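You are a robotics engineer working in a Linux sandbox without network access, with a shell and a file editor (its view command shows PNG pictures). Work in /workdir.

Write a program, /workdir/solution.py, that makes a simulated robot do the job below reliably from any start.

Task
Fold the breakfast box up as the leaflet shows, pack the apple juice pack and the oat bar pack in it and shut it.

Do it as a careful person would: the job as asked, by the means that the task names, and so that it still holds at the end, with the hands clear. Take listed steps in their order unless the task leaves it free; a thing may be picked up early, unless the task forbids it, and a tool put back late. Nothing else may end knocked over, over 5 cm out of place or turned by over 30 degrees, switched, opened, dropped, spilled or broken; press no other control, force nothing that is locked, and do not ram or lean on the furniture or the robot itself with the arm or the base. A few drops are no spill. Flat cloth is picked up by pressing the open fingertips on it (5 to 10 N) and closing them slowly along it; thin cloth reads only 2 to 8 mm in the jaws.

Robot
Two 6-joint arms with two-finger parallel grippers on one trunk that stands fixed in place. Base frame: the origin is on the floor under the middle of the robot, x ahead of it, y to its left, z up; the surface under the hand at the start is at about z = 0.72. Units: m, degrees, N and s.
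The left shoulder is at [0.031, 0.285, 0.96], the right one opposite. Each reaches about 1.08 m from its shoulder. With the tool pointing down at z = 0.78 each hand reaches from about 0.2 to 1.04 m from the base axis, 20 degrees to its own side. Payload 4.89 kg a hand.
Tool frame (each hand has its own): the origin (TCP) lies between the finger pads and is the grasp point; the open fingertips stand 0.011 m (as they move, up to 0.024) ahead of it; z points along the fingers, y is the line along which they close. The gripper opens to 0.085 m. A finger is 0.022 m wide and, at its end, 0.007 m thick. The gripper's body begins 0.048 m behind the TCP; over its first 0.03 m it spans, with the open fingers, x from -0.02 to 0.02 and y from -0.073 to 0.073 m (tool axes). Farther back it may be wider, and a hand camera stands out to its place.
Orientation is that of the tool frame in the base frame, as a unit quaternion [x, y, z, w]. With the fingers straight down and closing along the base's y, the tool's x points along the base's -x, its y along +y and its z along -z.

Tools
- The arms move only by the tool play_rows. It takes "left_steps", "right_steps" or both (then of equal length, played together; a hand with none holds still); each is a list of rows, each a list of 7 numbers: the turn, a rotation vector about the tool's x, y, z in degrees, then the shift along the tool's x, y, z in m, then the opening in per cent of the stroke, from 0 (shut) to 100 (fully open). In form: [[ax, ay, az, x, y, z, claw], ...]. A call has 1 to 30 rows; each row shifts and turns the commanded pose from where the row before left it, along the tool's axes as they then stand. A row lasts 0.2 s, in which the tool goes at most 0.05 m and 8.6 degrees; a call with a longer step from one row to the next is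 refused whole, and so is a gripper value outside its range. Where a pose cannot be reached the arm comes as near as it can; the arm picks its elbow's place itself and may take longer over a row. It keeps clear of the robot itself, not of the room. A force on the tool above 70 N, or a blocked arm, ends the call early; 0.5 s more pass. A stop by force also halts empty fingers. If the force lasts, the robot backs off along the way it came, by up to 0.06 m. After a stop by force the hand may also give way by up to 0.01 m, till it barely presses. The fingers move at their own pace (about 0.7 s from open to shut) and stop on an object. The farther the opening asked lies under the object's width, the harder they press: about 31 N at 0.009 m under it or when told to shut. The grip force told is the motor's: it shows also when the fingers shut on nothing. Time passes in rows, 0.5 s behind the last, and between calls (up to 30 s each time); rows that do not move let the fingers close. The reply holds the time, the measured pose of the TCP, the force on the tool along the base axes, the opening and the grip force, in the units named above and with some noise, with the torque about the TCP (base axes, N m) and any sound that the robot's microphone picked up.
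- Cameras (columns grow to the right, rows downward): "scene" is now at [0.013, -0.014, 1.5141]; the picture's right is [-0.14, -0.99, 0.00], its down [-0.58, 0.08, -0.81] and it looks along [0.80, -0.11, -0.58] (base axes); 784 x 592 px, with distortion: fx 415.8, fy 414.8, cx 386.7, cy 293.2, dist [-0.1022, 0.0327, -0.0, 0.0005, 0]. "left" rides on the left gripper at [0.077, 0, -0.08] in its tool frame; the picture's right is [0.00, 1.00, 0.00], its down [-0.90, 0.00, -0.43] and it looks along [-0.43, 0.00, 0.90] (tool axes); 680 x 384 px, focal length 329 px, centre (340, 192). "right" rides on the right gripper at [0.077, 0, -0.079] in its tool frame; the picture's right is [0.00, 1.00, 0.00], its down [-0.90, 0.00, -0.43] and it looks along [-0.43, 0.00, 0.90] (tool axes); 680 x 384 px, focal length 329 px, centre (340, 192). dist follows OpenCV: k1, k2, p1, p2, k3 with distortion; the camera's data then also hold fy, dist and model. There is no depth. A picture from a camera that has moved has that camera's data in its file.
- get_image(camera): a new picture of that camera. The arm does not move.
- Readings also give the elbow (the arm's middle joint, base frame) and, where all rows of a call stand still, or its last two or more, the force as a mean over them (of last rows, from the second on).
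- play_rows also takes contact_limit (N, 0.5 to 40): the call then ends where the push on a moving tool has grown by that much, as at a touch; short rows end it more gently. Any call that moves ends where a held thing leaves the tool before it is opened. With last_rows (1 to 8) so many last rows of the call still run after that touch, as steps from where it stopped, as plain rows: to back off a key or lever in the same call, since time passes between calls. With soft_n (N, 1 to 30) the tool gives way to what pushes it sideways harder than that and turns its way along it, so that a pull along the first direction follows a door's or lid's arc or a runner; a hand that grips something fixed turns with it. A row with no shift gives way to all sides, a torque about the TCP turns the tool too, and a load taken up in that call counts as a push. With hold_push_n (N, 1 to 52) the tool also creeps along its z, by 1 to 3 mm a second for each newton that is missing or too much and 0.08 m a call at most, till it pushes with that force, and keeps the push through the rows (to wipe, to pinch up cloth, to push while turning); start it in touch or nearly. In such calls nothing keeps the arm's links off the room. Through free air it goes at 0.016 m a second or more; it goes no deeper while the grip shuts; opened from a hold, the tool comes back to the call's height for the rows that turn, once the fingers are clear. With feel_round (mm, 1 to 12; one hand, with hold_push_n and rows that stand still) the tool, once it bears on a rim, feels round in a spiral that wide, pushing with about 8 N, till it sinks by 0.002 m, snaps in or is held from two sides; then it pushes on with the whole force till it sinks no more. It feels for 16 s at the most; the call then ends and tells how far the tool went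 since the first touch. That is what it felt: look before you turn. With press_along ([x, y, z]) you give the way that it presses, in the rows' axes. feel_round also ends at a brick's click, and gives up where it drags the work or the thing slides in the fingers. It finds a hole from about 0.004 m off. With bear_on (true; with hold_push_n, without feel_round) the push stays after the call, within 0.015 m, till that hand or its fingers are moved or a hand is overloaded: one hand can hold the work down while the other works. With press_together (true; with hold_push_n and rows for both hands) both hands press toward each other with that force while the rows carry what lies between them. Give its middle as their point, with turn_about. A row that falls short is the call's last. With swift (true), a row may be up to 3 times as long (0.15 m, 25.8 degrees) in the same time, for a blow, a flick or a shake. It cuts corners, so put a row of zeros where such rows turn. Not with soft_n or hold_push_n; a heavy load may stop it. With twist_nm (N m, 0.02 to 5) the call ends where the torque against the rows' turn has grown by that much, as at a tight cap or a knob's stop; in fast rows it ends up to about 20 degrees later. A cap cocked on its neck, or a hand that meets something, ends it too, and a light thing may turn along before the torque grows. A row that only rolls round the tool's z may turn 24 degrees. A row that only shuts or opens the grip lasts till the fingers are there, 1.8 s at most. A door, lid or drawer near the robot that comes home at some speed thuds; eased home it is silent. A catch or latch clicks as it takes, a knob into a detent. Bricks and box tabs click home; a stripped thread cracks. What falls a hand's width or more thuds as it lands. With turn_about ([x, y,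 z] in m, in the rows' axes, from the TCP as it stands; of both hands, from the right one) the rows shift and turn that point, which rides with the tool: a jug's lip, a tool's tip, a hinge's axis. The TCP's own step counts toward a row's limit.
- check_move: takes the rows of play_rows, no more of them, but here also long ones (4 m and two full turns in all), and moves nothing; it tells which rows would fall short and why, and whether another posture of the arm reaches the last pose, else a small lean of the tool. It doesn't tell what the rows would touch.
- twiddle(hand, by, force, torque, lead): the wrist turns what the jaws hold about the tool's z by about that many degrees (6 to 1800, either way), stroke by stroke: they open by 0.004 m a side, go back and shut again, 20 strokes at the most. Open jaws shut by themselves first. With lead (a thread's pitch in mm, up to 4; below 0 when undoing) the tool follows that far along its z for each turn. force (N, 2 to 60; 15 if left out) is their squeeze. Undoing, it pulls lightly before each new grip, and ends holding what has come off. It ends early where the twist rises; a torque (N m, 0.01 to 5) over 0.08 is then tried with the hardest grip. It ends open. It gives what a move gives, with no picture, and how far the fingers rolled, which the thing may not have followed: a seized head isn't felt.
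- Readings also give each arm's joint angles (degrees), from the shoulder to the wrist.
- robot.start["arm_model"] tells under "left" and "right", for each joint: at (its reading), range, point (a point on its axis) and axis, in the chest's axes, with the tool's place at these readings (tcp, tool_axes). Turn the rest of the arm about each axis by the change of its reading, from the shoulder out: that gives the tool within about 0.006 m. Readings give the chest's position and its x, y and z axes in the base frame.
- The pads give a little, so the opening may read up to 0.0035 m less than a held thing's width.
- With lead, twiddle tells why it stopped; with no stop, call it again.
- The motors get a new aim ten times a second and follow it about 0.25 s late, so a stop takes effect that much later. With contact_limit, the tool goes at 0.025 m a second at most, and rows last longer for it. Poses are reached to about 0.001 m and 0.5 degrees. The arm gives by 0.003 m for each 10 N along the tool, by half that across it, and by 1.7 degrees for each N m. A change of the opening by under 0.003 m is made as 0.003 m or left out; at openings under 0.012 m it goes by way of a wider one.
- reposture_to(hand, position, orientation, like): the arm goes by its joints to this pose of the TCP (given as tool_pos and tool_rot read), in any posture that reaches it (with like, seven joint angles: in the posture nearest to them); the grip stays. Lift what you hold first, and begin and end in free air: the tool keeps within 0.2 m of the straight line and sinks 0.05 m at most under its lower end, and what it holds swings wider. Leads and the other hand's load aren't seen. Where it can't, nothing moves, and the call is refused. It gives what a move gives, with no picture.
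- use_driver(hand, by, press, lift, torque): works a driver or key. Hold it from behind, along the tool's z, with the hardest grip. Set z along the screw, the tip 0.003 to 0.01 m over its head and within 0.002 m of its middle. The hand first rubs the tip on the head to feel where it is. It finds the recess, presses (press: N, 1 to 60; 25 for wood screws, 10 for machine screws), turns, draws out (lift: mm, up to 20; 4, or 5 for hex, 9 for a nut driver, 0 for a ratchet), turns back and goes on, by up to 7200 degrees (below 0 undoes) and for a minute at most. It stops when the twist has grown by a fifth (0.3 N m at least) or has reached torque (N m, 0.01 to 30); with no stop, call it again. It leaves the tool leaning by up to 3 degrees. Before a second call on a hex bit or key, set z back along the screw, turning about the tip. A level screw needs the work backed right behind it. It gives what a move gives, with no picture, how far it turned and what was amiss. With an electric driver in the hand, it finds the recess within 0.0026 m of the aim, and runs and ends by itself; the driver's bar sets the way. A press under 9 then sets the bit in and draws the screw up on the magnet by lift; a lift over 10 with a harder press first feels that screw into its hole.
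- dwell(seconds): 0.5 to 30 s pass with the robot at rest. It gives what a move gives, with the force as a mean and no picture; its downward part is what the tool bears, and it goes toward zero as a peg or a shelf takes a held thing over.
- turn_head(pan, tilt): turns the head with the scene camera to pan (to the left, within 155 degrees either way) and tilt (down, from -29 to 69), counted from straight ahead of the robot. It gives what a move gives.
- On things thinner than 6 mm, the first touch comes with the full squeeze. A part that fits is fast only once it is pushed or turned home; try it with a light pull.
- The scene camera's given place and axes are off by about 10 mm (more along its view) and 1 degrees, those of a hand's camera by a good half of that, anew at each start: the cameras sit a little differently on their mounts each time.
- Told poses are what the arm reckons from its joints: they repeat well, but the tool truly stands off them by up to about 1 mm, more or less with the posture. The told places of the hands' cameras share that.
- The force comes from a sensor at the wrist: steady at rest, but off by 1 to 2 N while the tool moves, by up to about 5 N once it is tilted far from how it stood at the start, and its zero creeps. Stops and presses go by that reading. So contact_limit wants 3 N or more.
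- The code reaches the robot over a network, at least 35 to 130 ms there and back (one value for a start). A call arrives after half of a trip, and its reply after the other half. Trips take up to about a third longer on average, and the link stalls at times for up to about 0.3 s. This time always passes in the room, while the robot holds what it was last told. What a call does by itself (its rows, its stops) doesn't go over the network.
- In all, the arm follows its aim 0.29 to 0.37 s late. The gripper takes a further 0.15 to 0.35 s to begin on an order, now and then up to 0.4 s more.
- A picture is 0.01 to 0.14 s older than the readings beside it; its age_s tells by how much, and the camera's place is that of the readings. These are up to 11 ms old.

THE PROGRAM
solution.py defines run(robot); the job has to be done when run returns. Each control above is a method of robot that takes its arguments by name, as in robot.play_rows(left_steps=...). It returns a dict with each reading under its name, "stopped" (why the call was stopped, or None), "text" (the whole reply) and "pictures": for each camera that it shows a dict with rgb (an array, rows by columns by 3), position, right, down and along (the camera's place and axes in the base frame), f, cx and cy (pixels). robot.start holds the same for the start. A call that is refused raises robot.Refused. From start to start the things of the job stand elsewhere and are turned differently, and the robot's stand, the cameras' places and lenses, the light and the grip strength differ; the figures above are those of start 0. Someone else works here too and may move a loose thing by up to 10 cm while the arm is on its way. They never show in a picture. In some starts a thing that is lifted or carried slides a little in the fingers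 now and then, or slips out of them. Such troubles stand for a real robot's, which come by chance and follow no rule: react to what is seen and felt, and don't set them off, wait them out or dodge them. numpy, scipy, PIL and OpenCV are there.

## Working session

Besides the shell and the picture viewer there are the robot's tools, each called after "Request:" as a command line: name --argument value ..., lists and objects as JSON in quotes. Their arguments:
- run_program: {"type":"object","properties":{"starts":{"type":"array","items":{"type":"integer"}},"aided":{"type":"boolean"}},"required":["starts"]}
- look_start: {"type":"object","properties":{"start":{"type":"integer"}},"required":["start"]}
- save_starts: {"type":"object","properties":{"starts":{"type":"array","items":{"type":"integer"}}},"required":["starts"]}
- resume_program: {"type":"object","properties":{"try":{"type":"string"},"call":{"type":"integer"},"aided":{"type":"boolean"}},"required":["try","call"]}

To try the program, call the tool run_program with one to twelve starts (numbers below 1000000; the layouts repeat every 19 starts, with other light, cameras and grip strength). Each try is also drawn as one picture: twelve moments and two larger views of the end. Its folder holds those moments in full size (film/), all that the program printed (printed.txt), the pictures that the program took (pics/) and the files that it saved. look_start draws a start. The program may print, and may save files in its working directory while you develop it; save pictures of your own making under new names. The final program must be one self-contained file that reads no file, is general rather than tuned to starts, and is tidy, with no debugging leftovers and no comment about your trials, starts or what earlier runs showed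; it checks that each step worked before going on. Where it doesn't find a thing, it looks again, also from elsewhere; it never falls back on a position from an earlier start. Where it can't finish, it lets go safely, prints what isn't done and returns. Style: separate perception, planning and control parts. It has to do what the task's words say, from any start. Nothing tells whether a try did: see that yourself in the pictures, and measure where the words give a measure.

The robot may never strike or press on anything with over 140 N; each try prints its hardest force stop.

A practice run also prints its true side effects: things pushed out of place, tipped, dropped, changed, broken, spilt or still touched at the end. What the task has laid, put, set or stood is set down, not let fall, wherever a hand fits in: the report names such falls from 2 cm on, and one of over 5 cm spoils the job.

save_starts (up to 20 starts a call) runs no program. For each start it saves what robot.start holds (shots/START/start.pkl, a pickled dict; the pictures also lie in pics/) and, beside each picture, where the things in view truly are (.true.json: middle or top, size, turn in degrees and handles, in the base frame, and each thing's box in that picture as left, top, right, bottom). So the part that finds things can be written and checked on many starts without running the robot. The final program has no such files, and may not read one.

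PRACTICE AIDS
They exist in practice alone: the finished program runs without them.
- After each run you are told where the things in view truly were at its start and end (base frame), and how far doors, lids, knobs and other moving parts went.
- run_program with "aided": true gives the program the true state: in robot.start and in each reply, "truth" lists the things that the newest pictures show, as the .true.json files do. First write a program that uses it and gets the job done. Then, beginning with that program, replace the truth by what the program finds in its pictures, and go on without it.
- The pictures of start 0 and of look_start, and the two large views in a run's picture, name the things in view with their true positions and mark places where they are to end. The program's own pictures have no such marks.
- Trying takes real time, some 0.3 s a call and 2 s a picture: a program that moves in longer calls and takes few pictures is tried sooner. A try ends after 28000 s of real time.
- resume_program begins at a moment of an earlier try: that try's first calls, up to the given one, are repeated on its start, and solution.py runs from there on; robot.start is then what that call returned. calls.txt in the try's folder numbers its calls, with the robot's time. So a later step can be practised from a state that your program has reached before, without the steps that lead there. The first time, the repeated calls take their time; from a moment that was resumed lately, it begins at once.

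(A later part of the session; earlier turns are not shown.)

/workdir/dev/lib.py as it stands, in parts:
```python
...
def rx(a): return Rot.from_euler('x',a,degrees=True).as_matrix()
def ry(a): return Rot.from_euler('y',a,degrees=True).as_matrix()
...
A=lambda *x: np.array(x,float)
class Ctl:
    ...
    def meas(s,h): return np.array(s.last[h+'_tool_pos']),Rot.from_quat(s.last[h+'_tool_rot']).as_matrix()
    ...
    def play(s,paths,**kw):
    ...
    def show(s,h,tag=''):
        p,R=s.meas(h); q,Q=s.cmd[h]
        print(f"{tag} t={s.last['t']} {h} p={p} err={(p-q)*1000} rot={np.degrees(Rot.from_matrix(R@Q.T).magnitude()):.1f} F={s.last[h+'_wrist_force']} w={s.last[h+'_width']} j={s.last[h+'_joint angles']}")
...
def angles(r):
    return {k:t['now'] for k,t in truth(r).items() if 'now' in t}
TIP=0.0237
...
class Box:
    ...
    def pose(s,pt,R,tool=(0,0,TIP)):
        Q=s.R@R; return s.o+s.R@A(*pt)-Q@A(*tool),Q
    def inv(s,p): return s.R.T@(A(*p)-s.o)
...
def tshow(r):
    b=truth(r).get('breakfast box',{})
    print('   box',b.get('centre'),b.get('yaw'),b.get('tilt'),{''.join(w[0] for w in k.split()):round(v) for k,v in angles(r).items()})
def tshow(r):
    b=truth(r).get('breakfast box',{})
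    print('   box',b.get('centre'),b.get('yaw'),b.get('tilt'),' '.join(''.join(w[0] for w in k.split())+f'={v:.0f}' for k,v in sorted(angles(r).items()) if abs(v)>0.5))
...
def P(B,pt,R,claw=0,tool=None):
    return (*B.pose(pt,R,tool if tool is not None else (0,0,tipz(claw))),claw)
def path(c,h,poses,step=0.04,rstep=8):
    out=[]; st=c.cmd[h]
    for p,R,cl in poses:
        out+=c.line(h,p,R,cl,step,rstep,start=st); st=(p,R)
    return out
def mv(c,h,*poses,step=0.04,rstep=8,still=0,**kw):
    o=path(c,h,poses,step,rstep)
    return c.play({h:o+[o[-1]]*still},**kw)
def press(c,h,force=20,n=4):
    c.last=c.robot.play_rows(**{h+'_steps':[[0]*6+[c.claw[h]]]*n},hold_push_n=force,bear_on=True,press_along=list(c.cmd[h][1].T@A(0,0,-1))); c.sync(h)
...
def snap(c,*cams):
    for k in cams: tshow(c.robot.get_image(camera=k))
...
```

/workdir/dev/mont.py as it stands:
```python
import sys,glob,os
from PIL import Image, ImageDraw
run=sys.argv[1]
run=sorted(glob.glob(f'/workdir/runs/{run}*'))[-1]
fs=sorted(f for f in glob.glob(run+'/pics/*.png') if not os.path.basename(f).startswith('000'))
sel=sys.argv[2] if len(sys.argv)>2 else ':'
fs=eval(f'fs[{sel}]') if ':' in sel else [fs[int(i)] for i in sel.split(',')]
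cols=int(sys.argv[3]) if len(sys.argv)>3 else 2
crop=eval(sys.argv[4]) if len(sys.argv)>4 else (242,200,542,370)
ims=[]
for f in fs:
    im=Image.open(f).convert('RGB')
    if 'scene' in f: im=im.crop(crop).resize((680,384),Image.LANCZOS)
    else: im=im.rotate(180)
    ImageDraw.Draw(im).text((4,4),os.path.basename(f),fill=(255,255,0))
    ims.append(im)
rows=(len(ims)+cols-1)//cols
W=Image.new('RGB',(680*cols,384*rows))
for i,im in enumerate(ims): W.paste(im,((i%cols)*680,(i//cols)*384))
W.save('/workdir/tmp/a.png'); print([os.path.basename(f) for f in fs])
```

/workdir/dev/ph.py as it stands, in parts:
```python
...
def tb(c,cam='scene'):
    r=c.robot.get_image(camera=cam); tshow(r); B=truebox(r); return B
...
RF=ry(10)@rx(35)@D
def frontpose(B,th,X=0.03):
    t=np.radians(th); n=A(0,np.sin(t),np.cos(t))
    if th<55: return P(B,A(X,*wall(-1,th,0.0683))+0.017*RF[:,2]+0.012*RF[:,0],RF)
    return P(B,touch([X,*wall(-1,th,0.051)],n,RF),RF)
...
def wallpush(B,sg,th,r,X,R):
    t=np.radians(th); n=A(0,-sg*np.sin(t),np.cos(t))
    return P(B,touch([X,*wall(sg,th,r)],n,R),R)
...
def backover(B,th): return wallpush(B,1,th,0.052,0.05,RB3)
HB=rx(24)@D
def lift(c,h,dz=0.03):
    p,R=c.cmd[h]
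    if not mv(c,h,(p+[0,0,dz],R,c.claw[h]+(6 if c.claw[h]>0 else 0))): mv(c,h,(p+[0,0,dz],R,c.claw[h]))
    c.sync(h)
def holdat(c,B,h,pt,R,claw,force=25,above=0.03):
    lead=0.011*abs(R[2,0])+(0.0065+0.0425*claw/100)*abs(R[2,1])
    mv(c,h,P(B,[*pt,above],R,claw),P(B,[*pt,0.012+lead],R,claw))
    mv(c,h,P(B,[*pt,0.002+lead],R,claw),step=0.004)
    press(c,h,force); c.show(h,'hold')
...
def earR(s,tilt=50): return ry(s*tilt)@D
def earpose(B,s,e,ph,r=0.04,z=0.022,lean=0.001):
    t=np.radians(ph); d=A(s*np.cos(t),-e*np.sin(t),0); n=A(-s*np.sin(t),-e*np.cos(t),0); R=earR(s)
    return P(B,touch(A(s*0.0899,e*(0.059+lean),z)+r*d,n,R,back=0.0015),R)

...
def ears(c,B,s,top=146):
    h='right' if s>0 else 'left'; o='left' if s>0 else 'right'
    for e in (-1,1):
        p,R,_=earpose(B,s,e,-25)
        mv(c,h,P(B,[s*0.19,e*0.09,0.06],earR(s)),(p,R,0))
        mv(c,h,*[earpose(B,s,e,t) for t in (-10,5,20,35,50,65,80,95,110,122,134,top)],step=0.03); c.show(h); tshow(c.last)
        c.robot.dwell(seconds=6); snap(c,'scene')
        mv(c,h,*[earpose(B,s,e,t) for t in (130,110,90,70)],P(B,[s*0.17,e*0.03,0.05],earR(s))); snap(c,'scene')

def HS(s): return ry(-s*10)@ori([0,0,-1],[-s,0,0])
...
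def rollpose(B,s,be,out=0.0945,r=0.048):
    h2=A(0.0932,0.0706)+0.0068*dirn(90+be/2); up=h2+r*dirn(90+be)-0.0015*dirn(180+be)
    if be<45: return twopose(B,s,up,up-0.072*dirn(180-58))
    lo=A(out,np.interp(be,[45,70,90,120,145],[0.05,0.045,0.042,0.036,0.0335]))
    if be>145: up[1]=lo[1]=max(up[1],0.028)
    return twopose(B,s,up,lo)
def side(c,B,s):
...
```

Request:
resume_program --try "025_start17" --call 67 --aided true

```text
start 17: the program ran to its end; ended at 171 s after 34 calls; force stops 0; side effects: togo is still touched; picture: runs/026_start17/film.png
truly, at the start (base frame, m): breakfast box middle [0.597, 0.054, 0.721], turned -90.0 degrees; apple juice pack middle [0.688, 0.334, 0.736], turned 81.0 degrees; breakfast box inside top [0.601, 0.054, 0.723], turned -90.0 degrees; oat bar pack middle [0.837, -0.156, 0.729], turned 22.0 degrees; green hopper middle [0.64, 0.515, 0.767], turned -83.0 degrees; breakfast box right inner wall middle [0.596, -0.149, 0.721], turned to 0.0 degrees (shut 90.0, open 0.0); breakfast box right wall top middle [0.596, -0.112, 0.721], turned to 0.0 degrees (shut 90.0, open 0.0); hopper lid middle [0.535, 0.5, 0.733], turned -80.0 degrees; breakfast box left inner wall middle [0.598, 0.257, 0.721], turned to 0.0 degrees (shut 90.0, open 0.0); breakfast box right outer wall middle [0.596, -0.074, 0.721], turned to -0.0 degrees (shut 90.0, open 0.0); chute middle [0.63, 0.62, 0.762], turned -85.0 degrees; breakfast box left wall top middle [0.598, 0.22, 0.721], turned to 0.0 degrees (shut 90.0, open 0.0); breakfast box right back ear middle [0.688, -0.063, 0.721], turned to 0.0 degrees (shut 90.0, open 0.0); breakfast box right front ear middle [0.504, -0.062, 0.721], turned to -0.0 degrees (shut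 90.0, open 0.0); paddle wheel middle [0.531, 0.603, 0.738], turned 8.0 degrees; breakfast box left outer wall middle [0.598, 0.182, 0.721], turned to -0.0 degrees (shut 90.0, open 0.0)
truly, at the end (base frame, m): breakfast box middle [0.488, -0.005, 0.721], turned -89.0 degrees; apple juice pack middle [0.688, 0.334, 0.736], turned 81.0 degrees; breakfast box inside top [0.492, -0.005, 0.723], turned -89.0 degrees; breakfast box right inner wall middle [0.489, -0.114, 0.799], turned to 67.3 degrees (shut 90.0, open 0.0); breakfast box front wall middle [0.425, -0.005, 0.755], turned to 82.3 degrees (shut 90.0, open 0.0); breakfast box back wall middle [0.555, -0.004, 0.755], turned to 77.8 degrees (shut 90.0, open 0.0); breakfast box left outer wall middle [0.487, 0.123, 0.722], turned to 0.0 degrees (shut 90.0, open 0.0); breakfast box right wall top middle [0.49, -0.142, 0.779], turned to 30.5 degrees (shut 90.0, open 0.0); breakfast box left front ear middle [0.417, 0.11, 0.753], turned to -15.7 degrees (shut 90.0, open 0.0); breakfast box left back ear middle [0.555, 0.112, 0.754], turned to -2.8 degrees (shut 90.0, open 0.0); breakfast box right front ear middle [0.452, -0.098, 0.758], turned to 84.5 degrees (shut 90.0, open 0.0); breakfast box right outer wall middle [0.489, -0.12, 0.748], turned to 50.9 degrees (shut 90.0, open 0.0); breakfast box right lid wing middle [0.593, -0.112, 0.838], turned to 0.0 degrees (shut 90.0, open 0.0); breakfast box left wall top middle [0.487, 0.161, 0.722], turned to 0.1 degrees (shut 90.0, open 0.0); breakfast box lid middle [0.592, -0.004, 0.838], turned to -19.3 degrees (shut 90.0, open 0.0); breakfast box left lid wing middle [0.591, 0.104, 0.838], turned to 0.0 degrees (shut 90.0, open 0.0)
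truly, parts that move: breakfast box right inner wall turns from 90 (shut) to 0 (open) degrees: 0 at the start, 0 to 115.4 on the way, 67.3 at the end; breakfast box right wall top turns from 90 (shut) to 0 (open) degrees: 0 at the start, 0 to 57.4 on the way, 30.5 at the end; breakfast box left inner wall turns from 90 (shut) to 0 (open) degrees: 0 at the start, 0 to 0 on the way, -0 at the end; breakfast box right outer wall turns from 90 (shut) to 0 (open) degrees: -0 at the start, -0 to 91.3 on the way, 50.9 at the end; breakfast box left wall top turns from 90 (shut) to 0 (open) degrees: 0 at the start, 0 to 0.1 on the way, 0.1 at the end; breakfast box right back ear turns from 90 (shut) to 0 (open) degrees: 0 at the start, -15.8 to 139.8 on the way, 97.9 at the end; breakfast box right front ear turns from 90 (shut) to 0 (open) degrees: -0 at the start, -33.7 to 144.4 on the way, 84.5 at the end; breakfast box left outer wall turns from 90 (shut) to 0 (open) degrees: -0 at the start, -0 to -0 on the way, 0 at the end
.0 0 bw=74 fw=83 lbe=-3 lfe=-16 rbe=88 rfe=89 riw=6 row=85 rwt=6
 t=154.0 r p=[ 0.4818 -0.0918  0.809 ] e=[-0.2 -0.7  0.3] r=0.4 F=[3.0, 1.0, 3.8] w=0.0725
   box [0.488, -0.002, 0.721] -89.0 0 bw=74 fw=82 lbe=-3 lfe=-16 rbe=94 rfe=96 riw=14 row=91 rwt=28
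 t=155.5 r p=[ 0.4819 -0.0814  0.7988] e=[-0.1 -0.2  0.1] r=0.3 F=[2.0, 1.4, 3.5] w=0.0695
   box [0.488, -0.002, 0.721] -89.0 0 bw=74 fw=82 lbe=-3 lfe=-16 rbe=98 rfe=93 riw=14 row=91 rwt=57
   box [0.488, -0.002, 0.721] -89.0 0 bw=74 fw=82 lbe=-3 lfe=-16 rbe=98 rfe=93 riw=14 row=91 rwt=57
   box [0.488, -0.002, 0.721] -89.0 0 bw=74 fw=82 lbe=-3 lfe=-16 l=-19 rfe=93 riw=14 row=91 rwt=57
 t=157.3 r p=[ 0.4824 -0.0783  0.7873] e=[ 0.4 -0.8  0.3] r=0.3 F=[1.7, 1.3, 4.1] w=0.0555
   box [0.488, -0.002, 0.721] -89.0 0 bw=75 fw=82 lbe=-3 lfe=-16 l=-19 rfe=96 riw=50 row=91 rwt=56
 t=159.0 r p=[ 0.4825 -0.078   0.78  ] e=[0.5 0.2 2.2] r=0.3 F=[0.4, -0.6, 6.4] w=0.0413
   box [0.488, -0.002, 0.721] -89.0 0 bw=75 fw=82 lbe=-3 lfe=-16 l=-19 rfe=98 riw=92 row=91 rwt=44
   box [0.488, -0.002, 0.721] -89.0 0 bw=75 fw=82 lbe=-3 lfe=-16 l=-19 rfe=98 riw=92 row=91 rwt=43
   box [0.488, -0.002, 0.721] -89.0 0 bw=75 fw=82 lbe=-3 lfe=-16 l=-19 rfe=97 riw=92 row=91 rwt=43
 t=161.4 r p=[ 0.4829 -0.0822  0.7766] e=[0.9 2.2 5.5] r=0.5 F=[-1.8, 6.9, 13.7] w=0.0312
   box [0.488, -0.002, 0.721] -89.0 0 bw=75 fw=82 lbe=-3 lfe=-16 l=-19 rfe=90 riw=112 row=90 rwt=38
 t=163.7 r p=[ 0.4826 -0.086   0.7756] e=[0.6 4.4 4. ] r=0.8 F=[2.8, 15.8, 8.5] w=0.0285
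   box [0.488, -0.005, 0.721] -89.0 0 bw=76 fw=82 lbe=-3 lfe=-16 l=-19 rfe=90 riw=114 row=90 rwt=39
   box [0.488, -0.005, 0.721] -89.0 0 bw=76 fw=82 lbe=-3 lfe=-16 l=-19 rfe=90 riw=114 row=90 rwt=40
 t=166.6 r p=[ 0.483  -0.0877  0.7753] e=[1.  2.7 3.7] r=0.5 F=[-0.3, 9.3, 7.7] w=0.0245
es: [23.6, 27.4, 0.0, 117.4, 144.6, 89.7, 23.3]
right_elbow: [0.2359, -0.3351, 1.3369]
right joints allow a turn about the tool's z of: [150.0, -190.0]
chest position: [-0.0005, -0.0002, 0.9597]
chest axes: [[1.0, 0.0, 0.0006], [0.0, 1.0, -0.0001], [-0.0006, 0.0001, 1.0]]
head pan, tilt: [0.0, 58.0]
   box [0.488, -0.005, 0.721] -89.0 0 bw=77 fw=82 lbe=-3 lfe=-16 l=-19 rfe=90 riw=115 row=90 rwt=43
  STOP stopped in row 3 (right hand): the held thing left the tool; the commanded pose is now the measured one
   box [0.488, -0.005, 0.721] -89.0 0 bw=78 fw=82 lbe=-3 lfe=-16 l=-19 rfe=84 riw=67 row=51 rwt=30
   box [0.488, -0.005, 0.721] -89.0 0 bw=78 fw=82 lbe=-3 lfe=-16 l=-19 rfe=84 riw=67 row=51 rwt=30
```

```bash
cd /workdir && head -12 runs/026_start17/printed.txt; python3 dev/mont.py 026 2: 3 "(232,210,552,390)"; cat runs/026_start17/calls.txt | tail -36 | tr '\n' ';'
```

```text
   box [0.487, -0.002, 0.721] -90.0 0 bw=75 fw=83 lbe=-3 lfe=-16 l=-19 rbe=82 rfe=84
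hold t=139.7 l p=[0.4849 0.0417 0.7467] e=[0. 0. 0.] r=0.0 F=[-5.1, 1.9, 25.7] w=0.0355
   box [0.487, -0.002, 0.721] -90.0 0 bw=75 fw=83 lbe=-3 lfe=-16 l=-19 rbe=82 rfe=84
 t=144.7 r p=[ 0.428  -0.2098  0.821 ] e=[ 0.  -0.2  0.3] r=0.4 F=[1.7, 2.2, 2.3] w=0.0
   box [0.488, -0.002, 0.721] -89.0 0 bw=75 fw=83 lbe=-3 lfe=-16 l=-19 rbe=82 rfe=84 riw=7 row=40 rwt=8
   box [0.488, -0.002, 0.721] -89.0 0 bw=75 fw=83 lbe=-3 lfe=-16 rbe=82 rfe=84 riw=6 row=50 rwt=7
 t=149.3 r p=[ 0.4825 -0.1909  0.8053] e=[ 0.5 -0.2 -0.2] r=0.3 F=[2.3, 2.3, 2.4] w=0.072
   box [0.488, -0.002, 0.721] -89.0 0 bw=75 fw=83 lbe=-3 lfe=-16 rbe=82 rfe=84 riw=6 row=58 rwt=6
 t=150.9 r p=[ 0.4826 -0.1526  0.8202] e=[ 0.6 -0.  -0.2] r=0.3 F=[2.4, 1.7, 2.2] w=0.072
   box [0.488, -0.002, 0.721] -89.0 0 bw=74 fw=83 lbe=-3 lfe=-16 rbe=85 rfe=87 riw=6 row=76 rwt=6
 t=152.0 r p=[ 0.4818 -0.1316  0.8229] e=[-0.2 -0.5 -0.1] r=0.4 F=[2.0, 1.6, 2.6] w=0.072
   box [0.488, -0.002, 0.721] -89.0 0 bw=74 fw=83 lbe=-3 lfe=-16 rbe=88 rfe=89 riw=6 row=85 rwt=6
['097_scene.png', '101_scene.png', '108_scene.png', '109_right.png', '112_scene.png', '113_right.png', '116_scene.png', '117_right.png', '119_scene.png', '122_scene.png', '123_right.png']
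66 126.3 s play_rows;67 126.4 s get_image;68 127.7 s turn_head;69 128.0 s get_image;70 131.1 s play_rows;71 132.4 s play_rows;72 135.5 s play_rows;73 136.8 s play_rows;74 138.2 s play_rows;75 139.7 s play_rows;76 139.8 s get_image;77 141.8 s play_rows;78 144.7 s play_rows;79 146.8 s play_rows;80 147.0 s get_image;81 149.3 s play_rows;82 150.9 s play_rows;83 152.0 s play_rows;84 154.0 s play_rows;85 155.5 s play_rows;86 155.6 s get_image;87 155.7 s get_image;88 157.3 s play_rows;89 159.0 s play_rows;90 159.1 s get_image;91 159.2 s get_image;92 161.4 s play_rows;93 163.7 s play_rows;94 163.8 s get_image;95 163.9 s get_image;96 166.6 s play_rows;97 166.8 s get_image;98 169.1 s play_rows;99 170.3 s play_rows;100 170.4 s get_image;101 170.5 s get_image;
```

View /workdir/tmp/a.png

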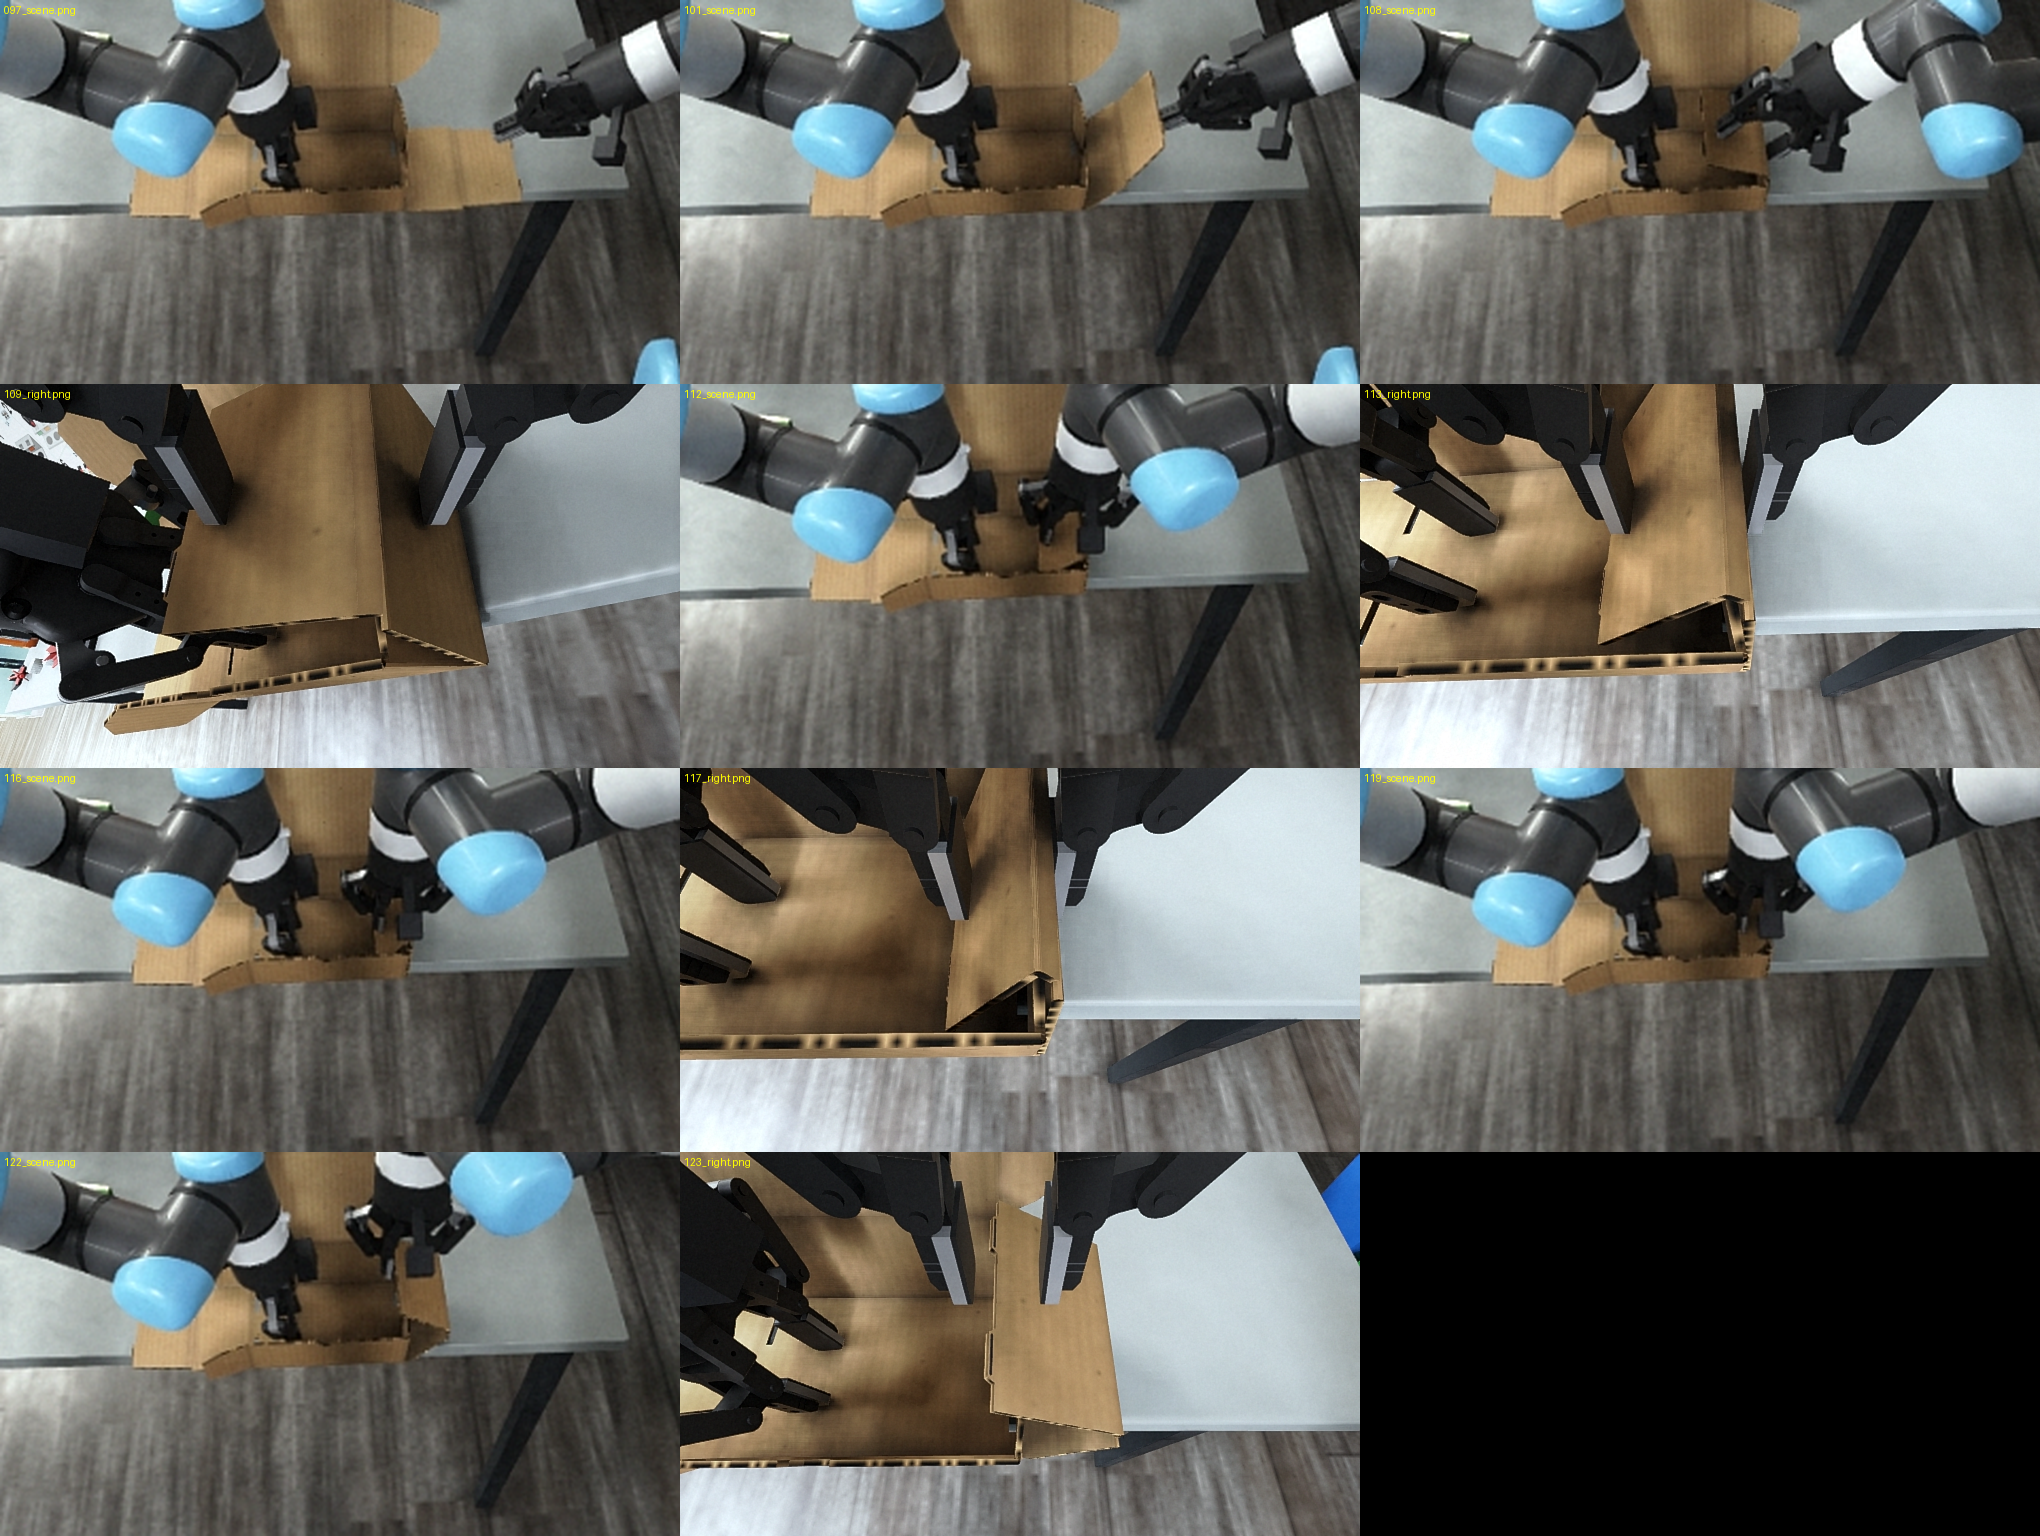

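```bash
cd /workdir && cat > solution.py <<'E'
import sys,os,time,pickle
sys.path.insert(0,'/workdir/dev')
from ph import *
def run(robot):
    c=Ctl(robot)
    B=tb(c)
    for t in (160,165,170,175,180):
        mv(c,'right',backover(B,t),still=3); c.show('right'); tshow(c.last)
        if angles(c.last).get('back wall',0)>159 or np.linalg.norm(c.last['right_wrist_force'])>40: break
    c.robot.dwell(seconds=5); snap(c,'scene')
    mv(c,'right',*[backover(B,t) for t in (160,145,130,115,100,85,75)],P(B,[0.17,0.12,0.08],RB3),P(B,[0.22,0.06,0.15],ry(30)@D)); snap(c,'scene')
    lift(c,'left')
    H=rx(3)@ry(-22)@D
    p,R,_=frontpose(B,0)
    c.play({'left':path(c,'left',[P(B,[-0.025,0.03,0.04],H,0)]),'right':path(c,'right',[P(B,[0.22,-0.05,0.15],ry(30)@D),P(B,[0.06,-0.15,0.06],RF),(p-0.04*R[:,2]+0.005*R[:,0],R,0),(p+0.005*R[:,0],R,0)])})
    holdat(c,B,'left',(-0.025,0.03),H,0); B=tb(c)
    mv(c,'right',*[frontpose(B,t) for t in (*range(0,141,10),150,155)],step=0.03)
    for t in (160,165,170,175,180):
        mv(c,'right',frontpose(B,t),still=3); c.show('right'); tshow(c.last)
        if angles(c.last).get('front wall',0)>156 or np.linalg.norm(c.last['right_wrist_force'])>40: break
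    c.robot.dwell(seconds=5); snap(c,'scene')
    mv(c,'right',*[frontpose(B,t) for t in (160,145,130,115,100,85,70)],P(B,[0.06,-0.13,0.09],RF),P(B,[0.18,-0.11,0.09],earR(1))); snap(c,'scene')
E
```

```text
(no output)
```

Request:
resume_program --try "025_start17" --call 30 --aided true

```text
start 17: the program ran to its end; ended at 91 s after 23 calls; force stops 0; side effects: togo is still touched; picture: runs/027_start17/film.png
truly, at the start (base frame, m): breakfast box middle [0.597, 0.054, 0.721], turned -90.0 degrees; apple juice pack middle [0.688, 0.334, 0.736], turned 81.0 degrees; breakfast box inside top [0.601, 0.054, 0.723], turned -90.0 degrees; oat bar pack middle [0.837, -0.156, 0.729], turned 22.0 degrees; green hopper middle [0.64, 0.515, 0.767], turned -83.0 degrees; breakfast box right inner wall middle [0.596, -0.149, 0.721], turned to 0.0 degrees (shut 90.0, open 0.0); breakfast box right wall top middle [0.596, -0.112, 0.721], turned to 0.0 degrees (shut 90.0, open 0.0); hopper lid middle [0.535, 0.5, 0.733], turned -80.0 degrees; breakfast box left inner wall middle [0.598, 0.257, 0.721], turned to 0.0 degrees (shut 90.0, open 0.0); breakfast box right outer wall middle [0.596, -0.074, 0.721], turned to -0.0 degrees (shut 90.0, open 0.0); chute middle [0.63, 0.62, 0.762], turned -85.0 degrees; breakfast box left wall top middle [0.598, 0.22, 0.721], turned to 0.0 degrees (shut 90.0, open 0.0); breakfast box right back ear middle [0.688, -0.063, 0.721], turned to 0.0 degrees (shut 90.0, open 0.0); breakfast box right front ear middle [0.504, -0.062, 0.721], turned to -0.0 degrees (shut 90.0, open 0.0); paddle wheel middle [0.531, 0.603, 0.738], turned 8.0 degrees; breakfast box left outer wall middle [0.598, 0.182, 0.721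], turned to -0.0 degrees (shut 90.0, open 0.0)
truly, at the end (base frame, m): breakfast box middle [0.487, -0.002, 0.721], turned -90.0 degrees; apple juice pack middle [0.688, 0.334, 0.736], turned 81.0 degrees; breakfast box inside top [0.491, -0.002, 0.723], turned -90.0 degrees; oat bar pack middle [0.837, -0.156, 0.729], turned 22.0 degrees; breakfast box back wall middle [0.549, -0.002, 0.756], turned to 84.5 degrees (shut 90.0, open 0.0); breakfast box left back ear middle [0.563, 0.11, 0.753], turned to -31.9 degrees (shut 90.0, open 0.0); breakfast box front wall middle [0.431, -0.002, 0.756], turned to 94.2 degrees (shut 90.0, open 0.0); breakfast box right front ear middle [0.414, -0.113, 0.756], turned to -39.6 degrees (shut 90.0, open 0.0); breakfast box left outer wall middle [0.487, 0.126, 0.721], turned to 0.0 degrees (shut 90.0, open 0.0); breakfast box lid middle [0.587, -0.002, 0.836], turned to -31.5 degrees (shut 90.0, open 0.0); breakfast box left front ear middle [0.413, 0.108, 0.756], turned to -39.6 degrees (shut 90.0, open 0.0); breakfast box left lid wing middle [0.587, 0.106, 0.836], turned to 0.0 degrees (shut 90.0, open 0.0); breakfast box left wall top middle [0.487, 0.164, 0.722], turned to 0.1 degrees (shut 90.0, open 0.0); breakfast box right back ear middle [0.561, -0.116, 0.753], turned to -27.1 degrees (shut 90.0, open 0.0); breakfast box right outer wall middle [0.487, -0.13, 0.721], turned to -0.0 degrees (shut 90.0, open 0.0); breakfast box left inner wall middle [0.487, 0.201, 0.722], turned to -0.0 degrees (shut 90.0, open 0.0)
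truly, parts that move: breakfast box right inner wall turns from 90 (shut) to 0 (open) degrees: 0 at the start, 0 to 0 on the way, -0 at the end; breakfast box right wall top turns from 90 (shut) to 0 (open) degrees: 0 at the start, 0 to 0.1 on the way, 0.1 at the end; breakfast box left inner wall turns from 90 (shut) to 0 (open) degrees: 0 at the start, 0 to 0 on the way, -0 at the end; breakfast box right outer wall turns from 90 (shut) to 0 (open) degrees: -0 at the start, -0 to -0 on the way, -0 at the end; breakfast box left wall top turns from 90 (shut) to 0 (open) degrees: 0 at the start, 0 to 0.1 on the way, 0.1 at the end; breakfast box right back ear turns from 90 (shut) to 0 (open) degrees: 0 at the start, -50.5 to 0 on the way, -27.1 at the end; breakfast box right front ear turns from 90 (shut) to 0 (open) degrees: -0 at the start, -39.6 to -0 on the way, -39.6 at the end; breakfast box left outer wall turns from 90 (shut) to 0 (open) degrees: -0 at the start, -0 to -0 on the way, 0 at the end
   box [0.485, -0.002, 0.721] -90.0 0 bw=141 lbe=-12 l=-39 rbe=-12
 t=49.4 r p=[ 0.5152 -0.0619  0.7671] e=[4.3 0.1 3.8] r=1.1 F=[20.5, 3.2, 22.1] w=0.0
   box [0.485, -0.002, 0.721] -91.0 0 bw=148 lbe=-28 l=-49 rbe=-28
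 t=50.9 r p=[ 0.5131 -0.0619  0.7637] e=[3.9 0.1 3.8] r=1.1 F=[19.2, 3.8, 22.0] w=0.0
   box [0.485, -0.002, 0.721] -91.0 0 bw=154 lbe=-51 l=-58 rbe=-50
 t=52.4 r p=[ 0.5124 -0.0619  0.7632] e=[4.8 0.1 6.8] r=1.2 F=[19.4, 3.7, 31.3] w=0.0
   box [0.484, -0.002, 0.721] -91.0 0 bw=154 lbe=-56 l=-59 rbe=-50
 t=53.9 r p=[ 0.5121 -0.0618  0.7628] e=[ 5.8  0.2 10.1] r=1.3 F=[19.5, 4.0, 39.7] w=0.0
   box [0.484, -0.002, 0.721] -91.0 0 bw=155 lbe=-58 l=-60 rbe=-50
   box [0.484, -0.002, 0.721] -91.0 0 bw=155 lbe=-59 l=-60 rbe=-50
   box [0.484, -0.002, 0.721] -91.0 0 bw=86 lbe=-32 l=-32 rbe=-27
hold t=72.5 l p=[0.5138 0.0318 0.7453] e=[0. 0. 0.] r=0.0 F=[-5.1, 1.2, 24.1] w=0.0
   box [0.484, -0.002, 0.721] -91.0 0 bw=86 lbe=-32 l=-32 rbe=-27
 t=78.3 r p=[ 0.4484 -0.0346  0.7646] e=[-8.5  0.3  1.5] r=0.6 F=[-9.1, 0.7, 16.2] w=0.0
   box [0.487, -0.002, 0.721] -90.0 0 bw=84 fw=147 lbe=-32 lfe=-27 l=-32 rbe=-27
 t=79.9 r p=[ 0.4489 -0.0349  0.7633] e=[-9.6  0.   3.4] r=0.6 F=[-10.1, -0.5, 22.6] w=0.0
   box [0.487, -0.002, 0.721] -90.0 0 bw=84 fw=149 lbe=-32 lfe=-33 l=-32 rbe=-27
 t=81.4 r p=[ 0.4516 -0.0348  0.7588] e=[-8.2  0.2  2.3] r=0.7 F=[-6.9, -0.3, 19.1] w=0.0
   box [0.487, -0.002, 0.721] -90.0 0 bw=84 fw=159 lbe=-32 lfe=-69 l=-32 rbe=-27
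   box [0.487, -0.002, 0.721] -90.0 0 bw=84 fw=159 lbe=-32 lfe=-72 l=-32 rbe=-27
  SHORT ["right hand out of reach, approached as far as the arm can: row 13 (row 13: the arm would meet the robot's body; short by 0.009 m and 3.0 degrees)"]
   box [0.487, -0.002, 0.721] -90.0 0 bw=84 fw=94 lbe=-32 lfe=-40 l=-32 rbe=-27 rfe=-40
```

```bash
cd /workdir && python3 - <<'E'
s=open('dev/ph.py').read()
s=s.replace("p,R,_=earpose(B,s,e,-25)","p,R,_=earpose(B,s,e,-58)").replace("mv(c,h,P(B,[s*0.19,e*0.09,0.06],earR(s)),(p,R,0))","mv(c,h,P(B,[s*0.19,e*0.05,0.085],earR(s)),P(B,[s*0.16,e*0.12,0.07],earR(s)),(p,R,0))").replace("for t in (-10,5,20","for t in (-40,-25,-10,5,20")
open('dev/ph.py','w').write(s)
E
cat > solution.py <<'E'
import sys,os,time,pickle
sys.path.insert(0,'/workdir/dev')
from ph import *
def run(robot):
    c=Ctl(robot)
    c.robot.turn_head(pan=0,tilt=55)
    B=tb(c)
    lift(c,'left',0.012); tshow(c.last)
    mv(c,'left',P(B,[0.01,-0.075,0.03],HB,66)); tshow(c.last)
    mv(c,'left',P(B,[-0.02,-0.14,0.2],rx(10)@D,66),P(B,[-0.16,-0.12,0.22],D,0)); snap(c,'scene')
    for t in (150,155,160,165,170,175):
        mv(c,'right',wallpush(B,1,t,0.052,0.05-(t-145)*0.001,RB3),still=2); c.show('right'); tshow(c.last)
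        if angles(c.last).get('back wall',0)>156 or np.linalg.norm(c.last['right_wrist_force'])>35: break
    c.robot.dwell(seconds=5); snap(c,'scene')
    mv(c,'right',*[backover(B,t) for t in (160,145,130,115,100,85,75)],P(B,[0.17,0.14,0.08],RB3),P(B,[0.22,0.06,0.15],ry(30)@D)); snap(c,'scene')
E
```

```text
(no output)
```

Request:
resume_program --try "025_start17" --call 29 --aided true

```text
start 17: the program ran to its end; ended at 72 s after 16 calls; force stops 0; side effects: togo flap is still touched; picture: runs/028_start17/film.png
truly, at the start (base frame, m): breakfast box middle [0.597, 0.054, 0.721], turned -90.0 degrees; apple juice pack middle [0.688, 0.334, 0.736], turned 81.0 degrees; breakfast box inside top [0.601, 0.054, 0.723], turned -90.0 degrees; oat bar pack middle [0.837, -0.156, 0.729], turned 22.0 degrees; green hopper middle [0.64, 0.515, 0.767], turned -83.0 degrees; breakfast box right inner wall middle [0.596, -0.149, 0.721], turned to 0.0 degrees (shut 90.0, open 0.0); breakfast box right wall top middle [0.596, -0.112, 0.721], turned to 0.0 degrees (shut 90.0, open 0.0); hopper lid middle [0.535, 0.5, 0.733], turned -80.0 degrees; breakfast box left inner wall middle [0.598, 0.257, 0.721], turned to 0.0 degrees (shut 90.0, open 0.0); breakfast box right outer wall middle [0.596, -0.074, 0.721], turned to -0.0 degrees (shut 90.0, open 0.0); chute middle [0.63, 0.62, 0.762], turned -85.0 degrees; breakfast box left wall top middle [0.598, 0.22, 0.721], turned to 0.0 degrees (shut 90.0, open 0.0); breakfast box right back ear middle [0.688, -0.063, 0.721], turned to 0.0 degrees (shut 90.0, open 0.0); breakfast box right front ear middle [0.504, -0.062, 0.721], turned to -0.0 degrees (shut 90.0, open 0.0); paddle wheel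 middle [0.531, 0.603, 0.738], turned 8.0 degrees; breakfast box left outer wall middle [0.598, 0.182, 0.721], turned to -0.0 degrees (shut 90.0, open 0.0)
truly, at the end (base frame, m): breakfast box middle [0.334, 0.169, 0.111], turned -54.0 degrees; apple juice pack middle [0.688, 0.334, 0.736], turned 81.0 degrees; breakfast box inside top [0.332, 0.167, 0.114], turned -54.0 degrees; oat bar pack middle [0.837, -0.156, 0.729], turned 22.0 degrees; hopper lid middle [0.535, 0.5, 0.733], turned -80.0 degrees
truly, parts that move: breakfast box right inner wall turns from 90 (shut) to 0 (open) degrees: 0 at the start, 0 to 0 on the way, -0 at the end; breakfast box right wall top turns from 90 (shut) to 0 (open) degrees: 0 at the start, 0 to 0.1 on the way, 0.1 at the end; breakfast box left inner wall turns from 90 (shut) to 0 (open) degrees: 0 at the start, 0 to 0 on the way, -0 at the end; breakfast box right outer wall turns from 90 (shut) to 0 (open) degrees: -0 at the start, -0 to -0 on the way, 0 at the end; breakfast box left wall top turns from 90 (shut) to 0 (open) degrees: 0 at the start, 0 to 0.1 on the way, 0.1 at the end; breakfast box right back ear turns from 90 (shut) to 0 (open) degrees: 0 at the start, -6.7 to 0 on the way, -6.7 at the end; breakfast box right front ear turns from 90 (shut) to 0 (open) degrees: -0 at the start, -0 to -0 on the way, 0 at the end; breakfast box left outer wall turns from 90 (shut) to 0 (open) degrees: -0 at the start, -0 to -0 on the way, 0 at the end
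   box [0.485, -0.002, 0.721] -90.0 0 bw=137 lbe=-4 l=-31 rbe=-4
   box [0.484, -0.001, 0.721] -91.0 0 bw=137 lbe=-4 l=-33 rbe=-4
   box [0.484, -0.001, 0.721] -91.0 0 bw=139 l=-16 rbe=-6
   box [0.483, -0.001, 0.721] -91.0 0 bw=139 lbe=-7 l=-13 rbe=-7 tf=-1
  SOUND heard thud
 t=55.1 r p=[ 0.512  -0.0565  0.7671] e=[-3.1  0.5 -2.3] r=0.5 F=[1.5, 1.2, 0.8] w=0.0
   box [0.342, 0.124, 0.154] -69.0 96 
 t=56.4 r p=[ 0.5099 -0.0513  0.764 ] e=[-3.   0.7 -2.4] r=0.4 F=[1.2, 1.0, 1.0] w=0.0
   box [0.335, 0.169, 0.111] -54.0 120 
 t=57.8 r p=[ 0.5076 -0.0469  0.7604] e=[-3.3  0.1 -2.9] r=0.4 F=[0.6, 1.1, 0.7] w=0.0
   box [0.335, 0.169, 0.111] -54.0 120 
 t=59.1 r p=[ 0.5056 -0.0417  0.7574] e=[-3.6  0.3 -2.5] r=0.4 F=[1.7, 1.6, 1.2] w=0.0
   box [0.335, 0.169, 0.111] -54.0 120 
 t=60.4 r p=[ 0.5039 -0.0363  0.7541] e=[-3.7  0.7 -2.3] r=0.4 F=[1.2, 0.7, 1.3] w=0.0
   box [0.335, 0.169, 0.111] -54.0 120 
 t=61.7 r p=[ 0.5029 -0.0311  0.7497] e=[-3.4  0.9 -3. ] r=0.4 F=[1.7, 0.8, 1.4] w=0.0
   box [0.335, 0.169, 0.111] -54.0 120 
   box [0.335, 0.169, 0.111] -54.0 120 
   box [0.334, 0.169, 0.111] -54.0 121
```

```bash
cd /workdir && cat >> dev/ph.py <<'E'

def corners(c,h,B):
    p,R=c.meas(h); return np.array([B.inv(p+R@A(x,y,TIP)) for x in (-.011,.011) for y in (-.0065,.0065)])
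def wallangle(c,h,B,sg):
    q=corners(c,h,B); u=sg*q[:,1]-0.059; z=q[:,2]-0.0015
    return (np.degrees(np.arctan2(z,u)+np.arcsin(0.0015/np.hypot(u,z)))).max()
def overfold(c,B,h,sg,pose,start,goal,name):
    t=start
    for i in range(6):
        mv(c,h,pose(t),step=0.004,still=1); a=wallangle(c,h,B,sg); print(f'   cmd {t:.0f} est {a:.1f} true',angles(c.last).get(name),c.last[h+'_wrist_force'])
        if a>goal-1 or np.linalg.norm(c.last[h+'_wrist_force'])>40: break
        t+=min(goal-a,6)
    c.robot.dwell(seconds=5); snap(c,'scene')
def front4(c,B,goal=156):
    lift(c,'left')
    H=rx(3)@ry(-22)@D
    p,R,_=frontpose(B,0)
    c.play({'left':path(c,'left',[P(B,[-0.025,0.03,0.04],H,0)]),'right':path(c,'right',[P(B,[0.22,-0.05,0.15],ry(30)@D),P(B,[0.06,-0.15,0.06],RF),(p-0.04*R[:,2]+0.005*R[:,0],R,0),(p+0.005*R[:,0],R,0)])})
    holdat(c,B,'left',(-0.025,0.03),H,0); B=tb(c)
    mv(c,'right',*[frontpose(B,t) for t in (*range(0,141,10),150)],step=0.03); B=tb(c)
    overfold(c,B,'right',-1,lambda t:frontpose(B,t),160,goal,'front wall')
    mv(c,'right',*[frontpose(B,t) for t in (160,145,130,115,100,85)],P(B,[0.04,-0.09,0.1],RF),P(B,[0.18,-0.05,0.11],ry(30)@D)); snap(c,'scene')
E
cat > solution.py <<'E'
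import sys,os,time,pickle
sys.path.insert(0,'/workdir/dev')
from ph import *
def run(robot):
    c=Ctl(robot)
    c.robot.turn_head(pan=0,tilt=55)
    B=tb(c)
    bo=lambda t: wallpush(B,1,t,0.052,0.02,RB3)
    mv(c,'right',*[bo(t) for t in (110,120,130,138,145,150,155)],step=0.02); B=tb(c)
    overfold(c,B,'right',1,bo,162,161,'back wall')
    mv(c,'right',*[bo(t) for t in (160,145,130,115,100,85,75)],P(B,[0.06,0.14,0.06],RB3),P(B,[0.17,0.16,0.08],RB3),P(B,[0.22,0.06,0.15],ry(30)@D)); B=tb(c)
    front4(c,B); B=tb(c)
E
```

```text
(no output)
```

Request:
resume_program --try "025_start17" --call 27 --aided true

```text
start 17: the program ran to its end; ended at 91 s after 28 calls; force stops 0; side effects: togo is still touched; picture: runs/029_start17/film.png
truly, at the start (base frame, m): breakfast box middle [0.597, 0.054, 0.721], turned -90.0 degrees; apple juice pack middle [0.688, 0.334, 0.736], turned 81.0 degrees; breakfast box inside top [0.601, 0.054, 0.723], turned -90.0 degrees; oat bar pack middle [0.837, -0.156, 0.729], turned 22.0 degrees; green hopper middle [0.64, 0.515, 0.767], turned -83.0 degrees; breakfast box right inner wall middle [0.596, -0.149, 0.721], turned to 0.0 degrees (shut 90.0, open 0.0); breakfast box right wall top middle [0.596, -0.112, 0.721], turned to 0.0 degrees (shut 90.0, open 0.0); hopper lid middle [0.535, 0.5, 0.733], turned -80.0 degrees; breakfast box left inner wall middle [0.598, 0.257, 0.721], turned to 0.0 degrees (shut 90.0, open 0.0); breakfast box right outer wall middle [0.596, -0.074, 0.721], turned to -0.0 degrees (shut 90.0, open 0.0); chute middle [0.63, 0.62, 0.762], turned -85.0 degrees; breakfast box left wall top middle [0.598, 0.22, 0.721], turned to 0.0 degrees (shut 90.0, open 0.0);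 breakfast box right back ear middle [0.688, -0.063, 0.721], turned to 0.0 degrees (shut 90.0, open 0.0); breakfast box right front ear middle [0.504, -0.062, 0.721], turned to -0.0 degrees (shut 90.0, open 0.0); paddle wheel middle [0.531, 0.603, 0.738], turned 8.0 degrees; breakfast box left outer wall middle [0.598, 0.182, 0.721], turned to -0.0 degrees (shut 90.0, open 0.0)
truly, at the end (base frame, m): breakfast box middle [0.49, -0.003, 0.721], turned -88.0 degrees; apple juice pack middle [0.688, 0.334, 0.736], turned 81.0 degrees; breakfast box inside top [0.494, -0.003, 0.723], turned -88.0 degrees; oat bar pack middle [0.837, -0.156, 0.729], turned 22.0 degrees; breakfast box back wall middle [0.551, 0.0, 0.756], turned to 86.2 degrees (shut 90.0, open 0.0); breakfast box left back ear middle [0.563, 0.111, 0.753], turned to -39.3 degrees (shut 90.0, open 0.0); breakfast box front wall middle [0.433, -0.005, 0.756], turned to 93.2 degrees (shut 90.0, open 0.0); breakfast box left outer wall middle [0.485, 0.125, 0.722], turned to 0.0 degrees (shut 90.0, open 0.0); breakfast box lid middle [0.586, 0.001, 0.837], turned to -31.5 degrees (shut 90.0, open 0.0); breakfast box right front ear middle [0.421, -0.117, 0.755], turned to -36.9 degrees (shut 90.0, open 0.0); breakfast box left front ear middle [0.412, 0.105, 0.755], turned to -36.9 degrees (shut 90.0, open 0.0); breakfast box left lid wing middle [0.582, 0.109, 0.837], turned to 0.0 degrees (shut 90.0, open 0.0); breakfast box left wall top middle [0.483, 0.163, 0.722], turned to 0.1 degrees (shut 90.0, open 0.0); breakfast box right inner wall middle [0.498, -0.206, 0.722], turned to -0.0 degrees (shut 90.0, open 0.0); breakfast box right wall top middle [0.496, -0.168, 0.722], turned to 0.1 degrees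 (shut 90.0, open 0.0); breakfast box right back ear middle [0.571, -0.111, 0.754], turned to -36.5 degrees (shut 90.0, open 0.0)
truly, parts that move: breakfast box right inner wall turns from 90 (shut) to 0 (open) degrees: 0 at the start, 0 to 0 on the way, -0 at the end; breakfast box right wall top turns from 90 (shut) to 0 (open) degrees: 0 at the start, 0 to 0.1 on the way, 0.1 at the end; breakfast box left inner wall turns from 90 (shut) to 0 (open) degrees: 0 at the start, 0 to 0 on the way, -0 at the end; breakfast box right outer wall turns from 90 (shut) to 0 (open) degrees: -0 at the start, -0 to 0.2 on the way, 0.2 at the end; breakfast box left wall top turns from 90 (shut) to 0 (open) degrees: 0 at the start, 0 to 0.1 on the way, 0.1 at the end; breakfast box right back ear turns from 90 (shut) to 0 (open) degrees: 0 at the start, -66.1 to 0 on the way, -36.5 at the end; breakfast box right front ear turns from 90 (shut) to 0 (open) degrees: -0 at the start, -36.9 to -0 on the way, -36.9 at the end; breakfast box left outer wall turns from 90 (shut) to 0 (open) degrees: -0 at the start, -0 to -0 on the way, 0 at the end
   box [0.487, -0.001, 0.722] -89.0 0 bw=99 l=1
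   box [0.486, -0.001, 0.721] -90.0 0 bw=142 lbe=-15 l=-40 rbe=-15
   cmd 162 est 148.3 true 144.8 [16.9, 2.2, 17.9]
   cmd 168 est 152.1 true 147.9 [17.4, 2.2, 23.9]
   cmd 174 est 158.7 true 154.9 [14.9, 2.9, 22.6]
   cmd 176 est 162.7 true 158.7 [13.3, 2.0, 24.2]
   box [0.486, -0.001, 0.721] -90.0 0 bw=159 lbe=-71 l=-65 rbe=-66
   box [0.486, -0.001, 0.721] -90.0 0 bw=89 lbe=-39 l=-32 rbe=-36
hold t=73.4 l p=[0.5152 0.0332 0.7452] e=[0. 0. 0.] r=0.0 F=[-6.0, 1.4, 24.3] w=0.0
   box [0.486, -0.001, 0.721] -90.0 0 bw=88 lbe=-39 l=-32 rbe=-36
   box [0.488, -0.002, 0.721] -88.0 0 bw=86 fw=142 lbe=-39 lfe=-13 l=-32 rbe=-36
   cmd 160 est 149.9 true 146.8 [-10.3, 3.7, 12.0]
   cmd 166 est 153.2 true 149.9 [-13.2, 1.1, 16.8]
   cmd 169 est 158.8 true 155.7 [-7.9, 1.5, 14.1]
   box [0.49, -0.003, 0.721] -88.0 0 bw=86 fw=158 lbe=-39 lfe=-68 l=-32 rbe=-36
   box [0.49, -0.003, 0.721] -88.0 0 bw=86 fw=93 lbe=-39 lfe=-37 l=-32 rbe=-36 rfe=-37
   box [0.49, -0.003, 0.721] -88.0 0 bw=86 fw=93 lbe=-39 lfe=-37 l=-32 rbe=-36 rfe=-37
```

```bash
cd /workdir && cat >> dev/ph.py <<'E'

def yawof(B): return np.degrees(np.arctan2(B.R[1,0],B.R[0,0]))
def shove(c,B,G,h,pt,R,claw,over=1.15):
    lead=0.011*abs(R[2,0])+(0.0065+0.0425*claw/100)*abs(R[2,1])
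    mv(c,h,P(B,[*pt,0.012+lead],R,claw))
    mv(c,h,P(B,[*pt,0.0+lead],R,claw),step=0.004)
    dy=(yawof(G)-yawof(B)+180)%360-180; n=int(max(np.linalg.norm(G.o-B.o)/0.01,abs(dy)/3))+2
    c.play({h:[P(Box(B.o+(G.o-B.o)*over*t,yawof(B)+dy*over*t),[*pt,lead],R,claw) for t in np.arange(1,n+1)/n]})
E
cat > solution.py <<'E'
import sys,os,time,pickle
sys.path.insert(0,'/workdir/dev')
from ph import *
def run(robot):
    c=Ctl(robot)
    B=tb(c)
    lift(c,'left',0.09); mv(c,'left',P(B,[-0.03,0,0.09],HS(1),40),P(B,[-0.04,-0.003,0.03],HS(1),40))
    shove(c,B,Box((0.483,0),-90),'left',(-0.04,-0.003),HS(1),40); press(c,'left',25); B=tb(c)
    ears(c,B,1,top=149); B=tb(c)
    side(c,B,1)
    mv(c,'right',*[rollpose(B,1,b) for b in (167,172,177)],step=0.01,still=2); c.show('right'); snap(c,'scene','right')
    p,R=c.cmd['right']; mv(c,'right',(p,R,0),still=5); c.show('right'); snap(c,'scene')
    mv(c,'right',(p,R,30),still=5); mv(c,'right',(p+[0,0,0.09],R,36)); snap(c,'scene','right')
E
```

```text
(no output)
```

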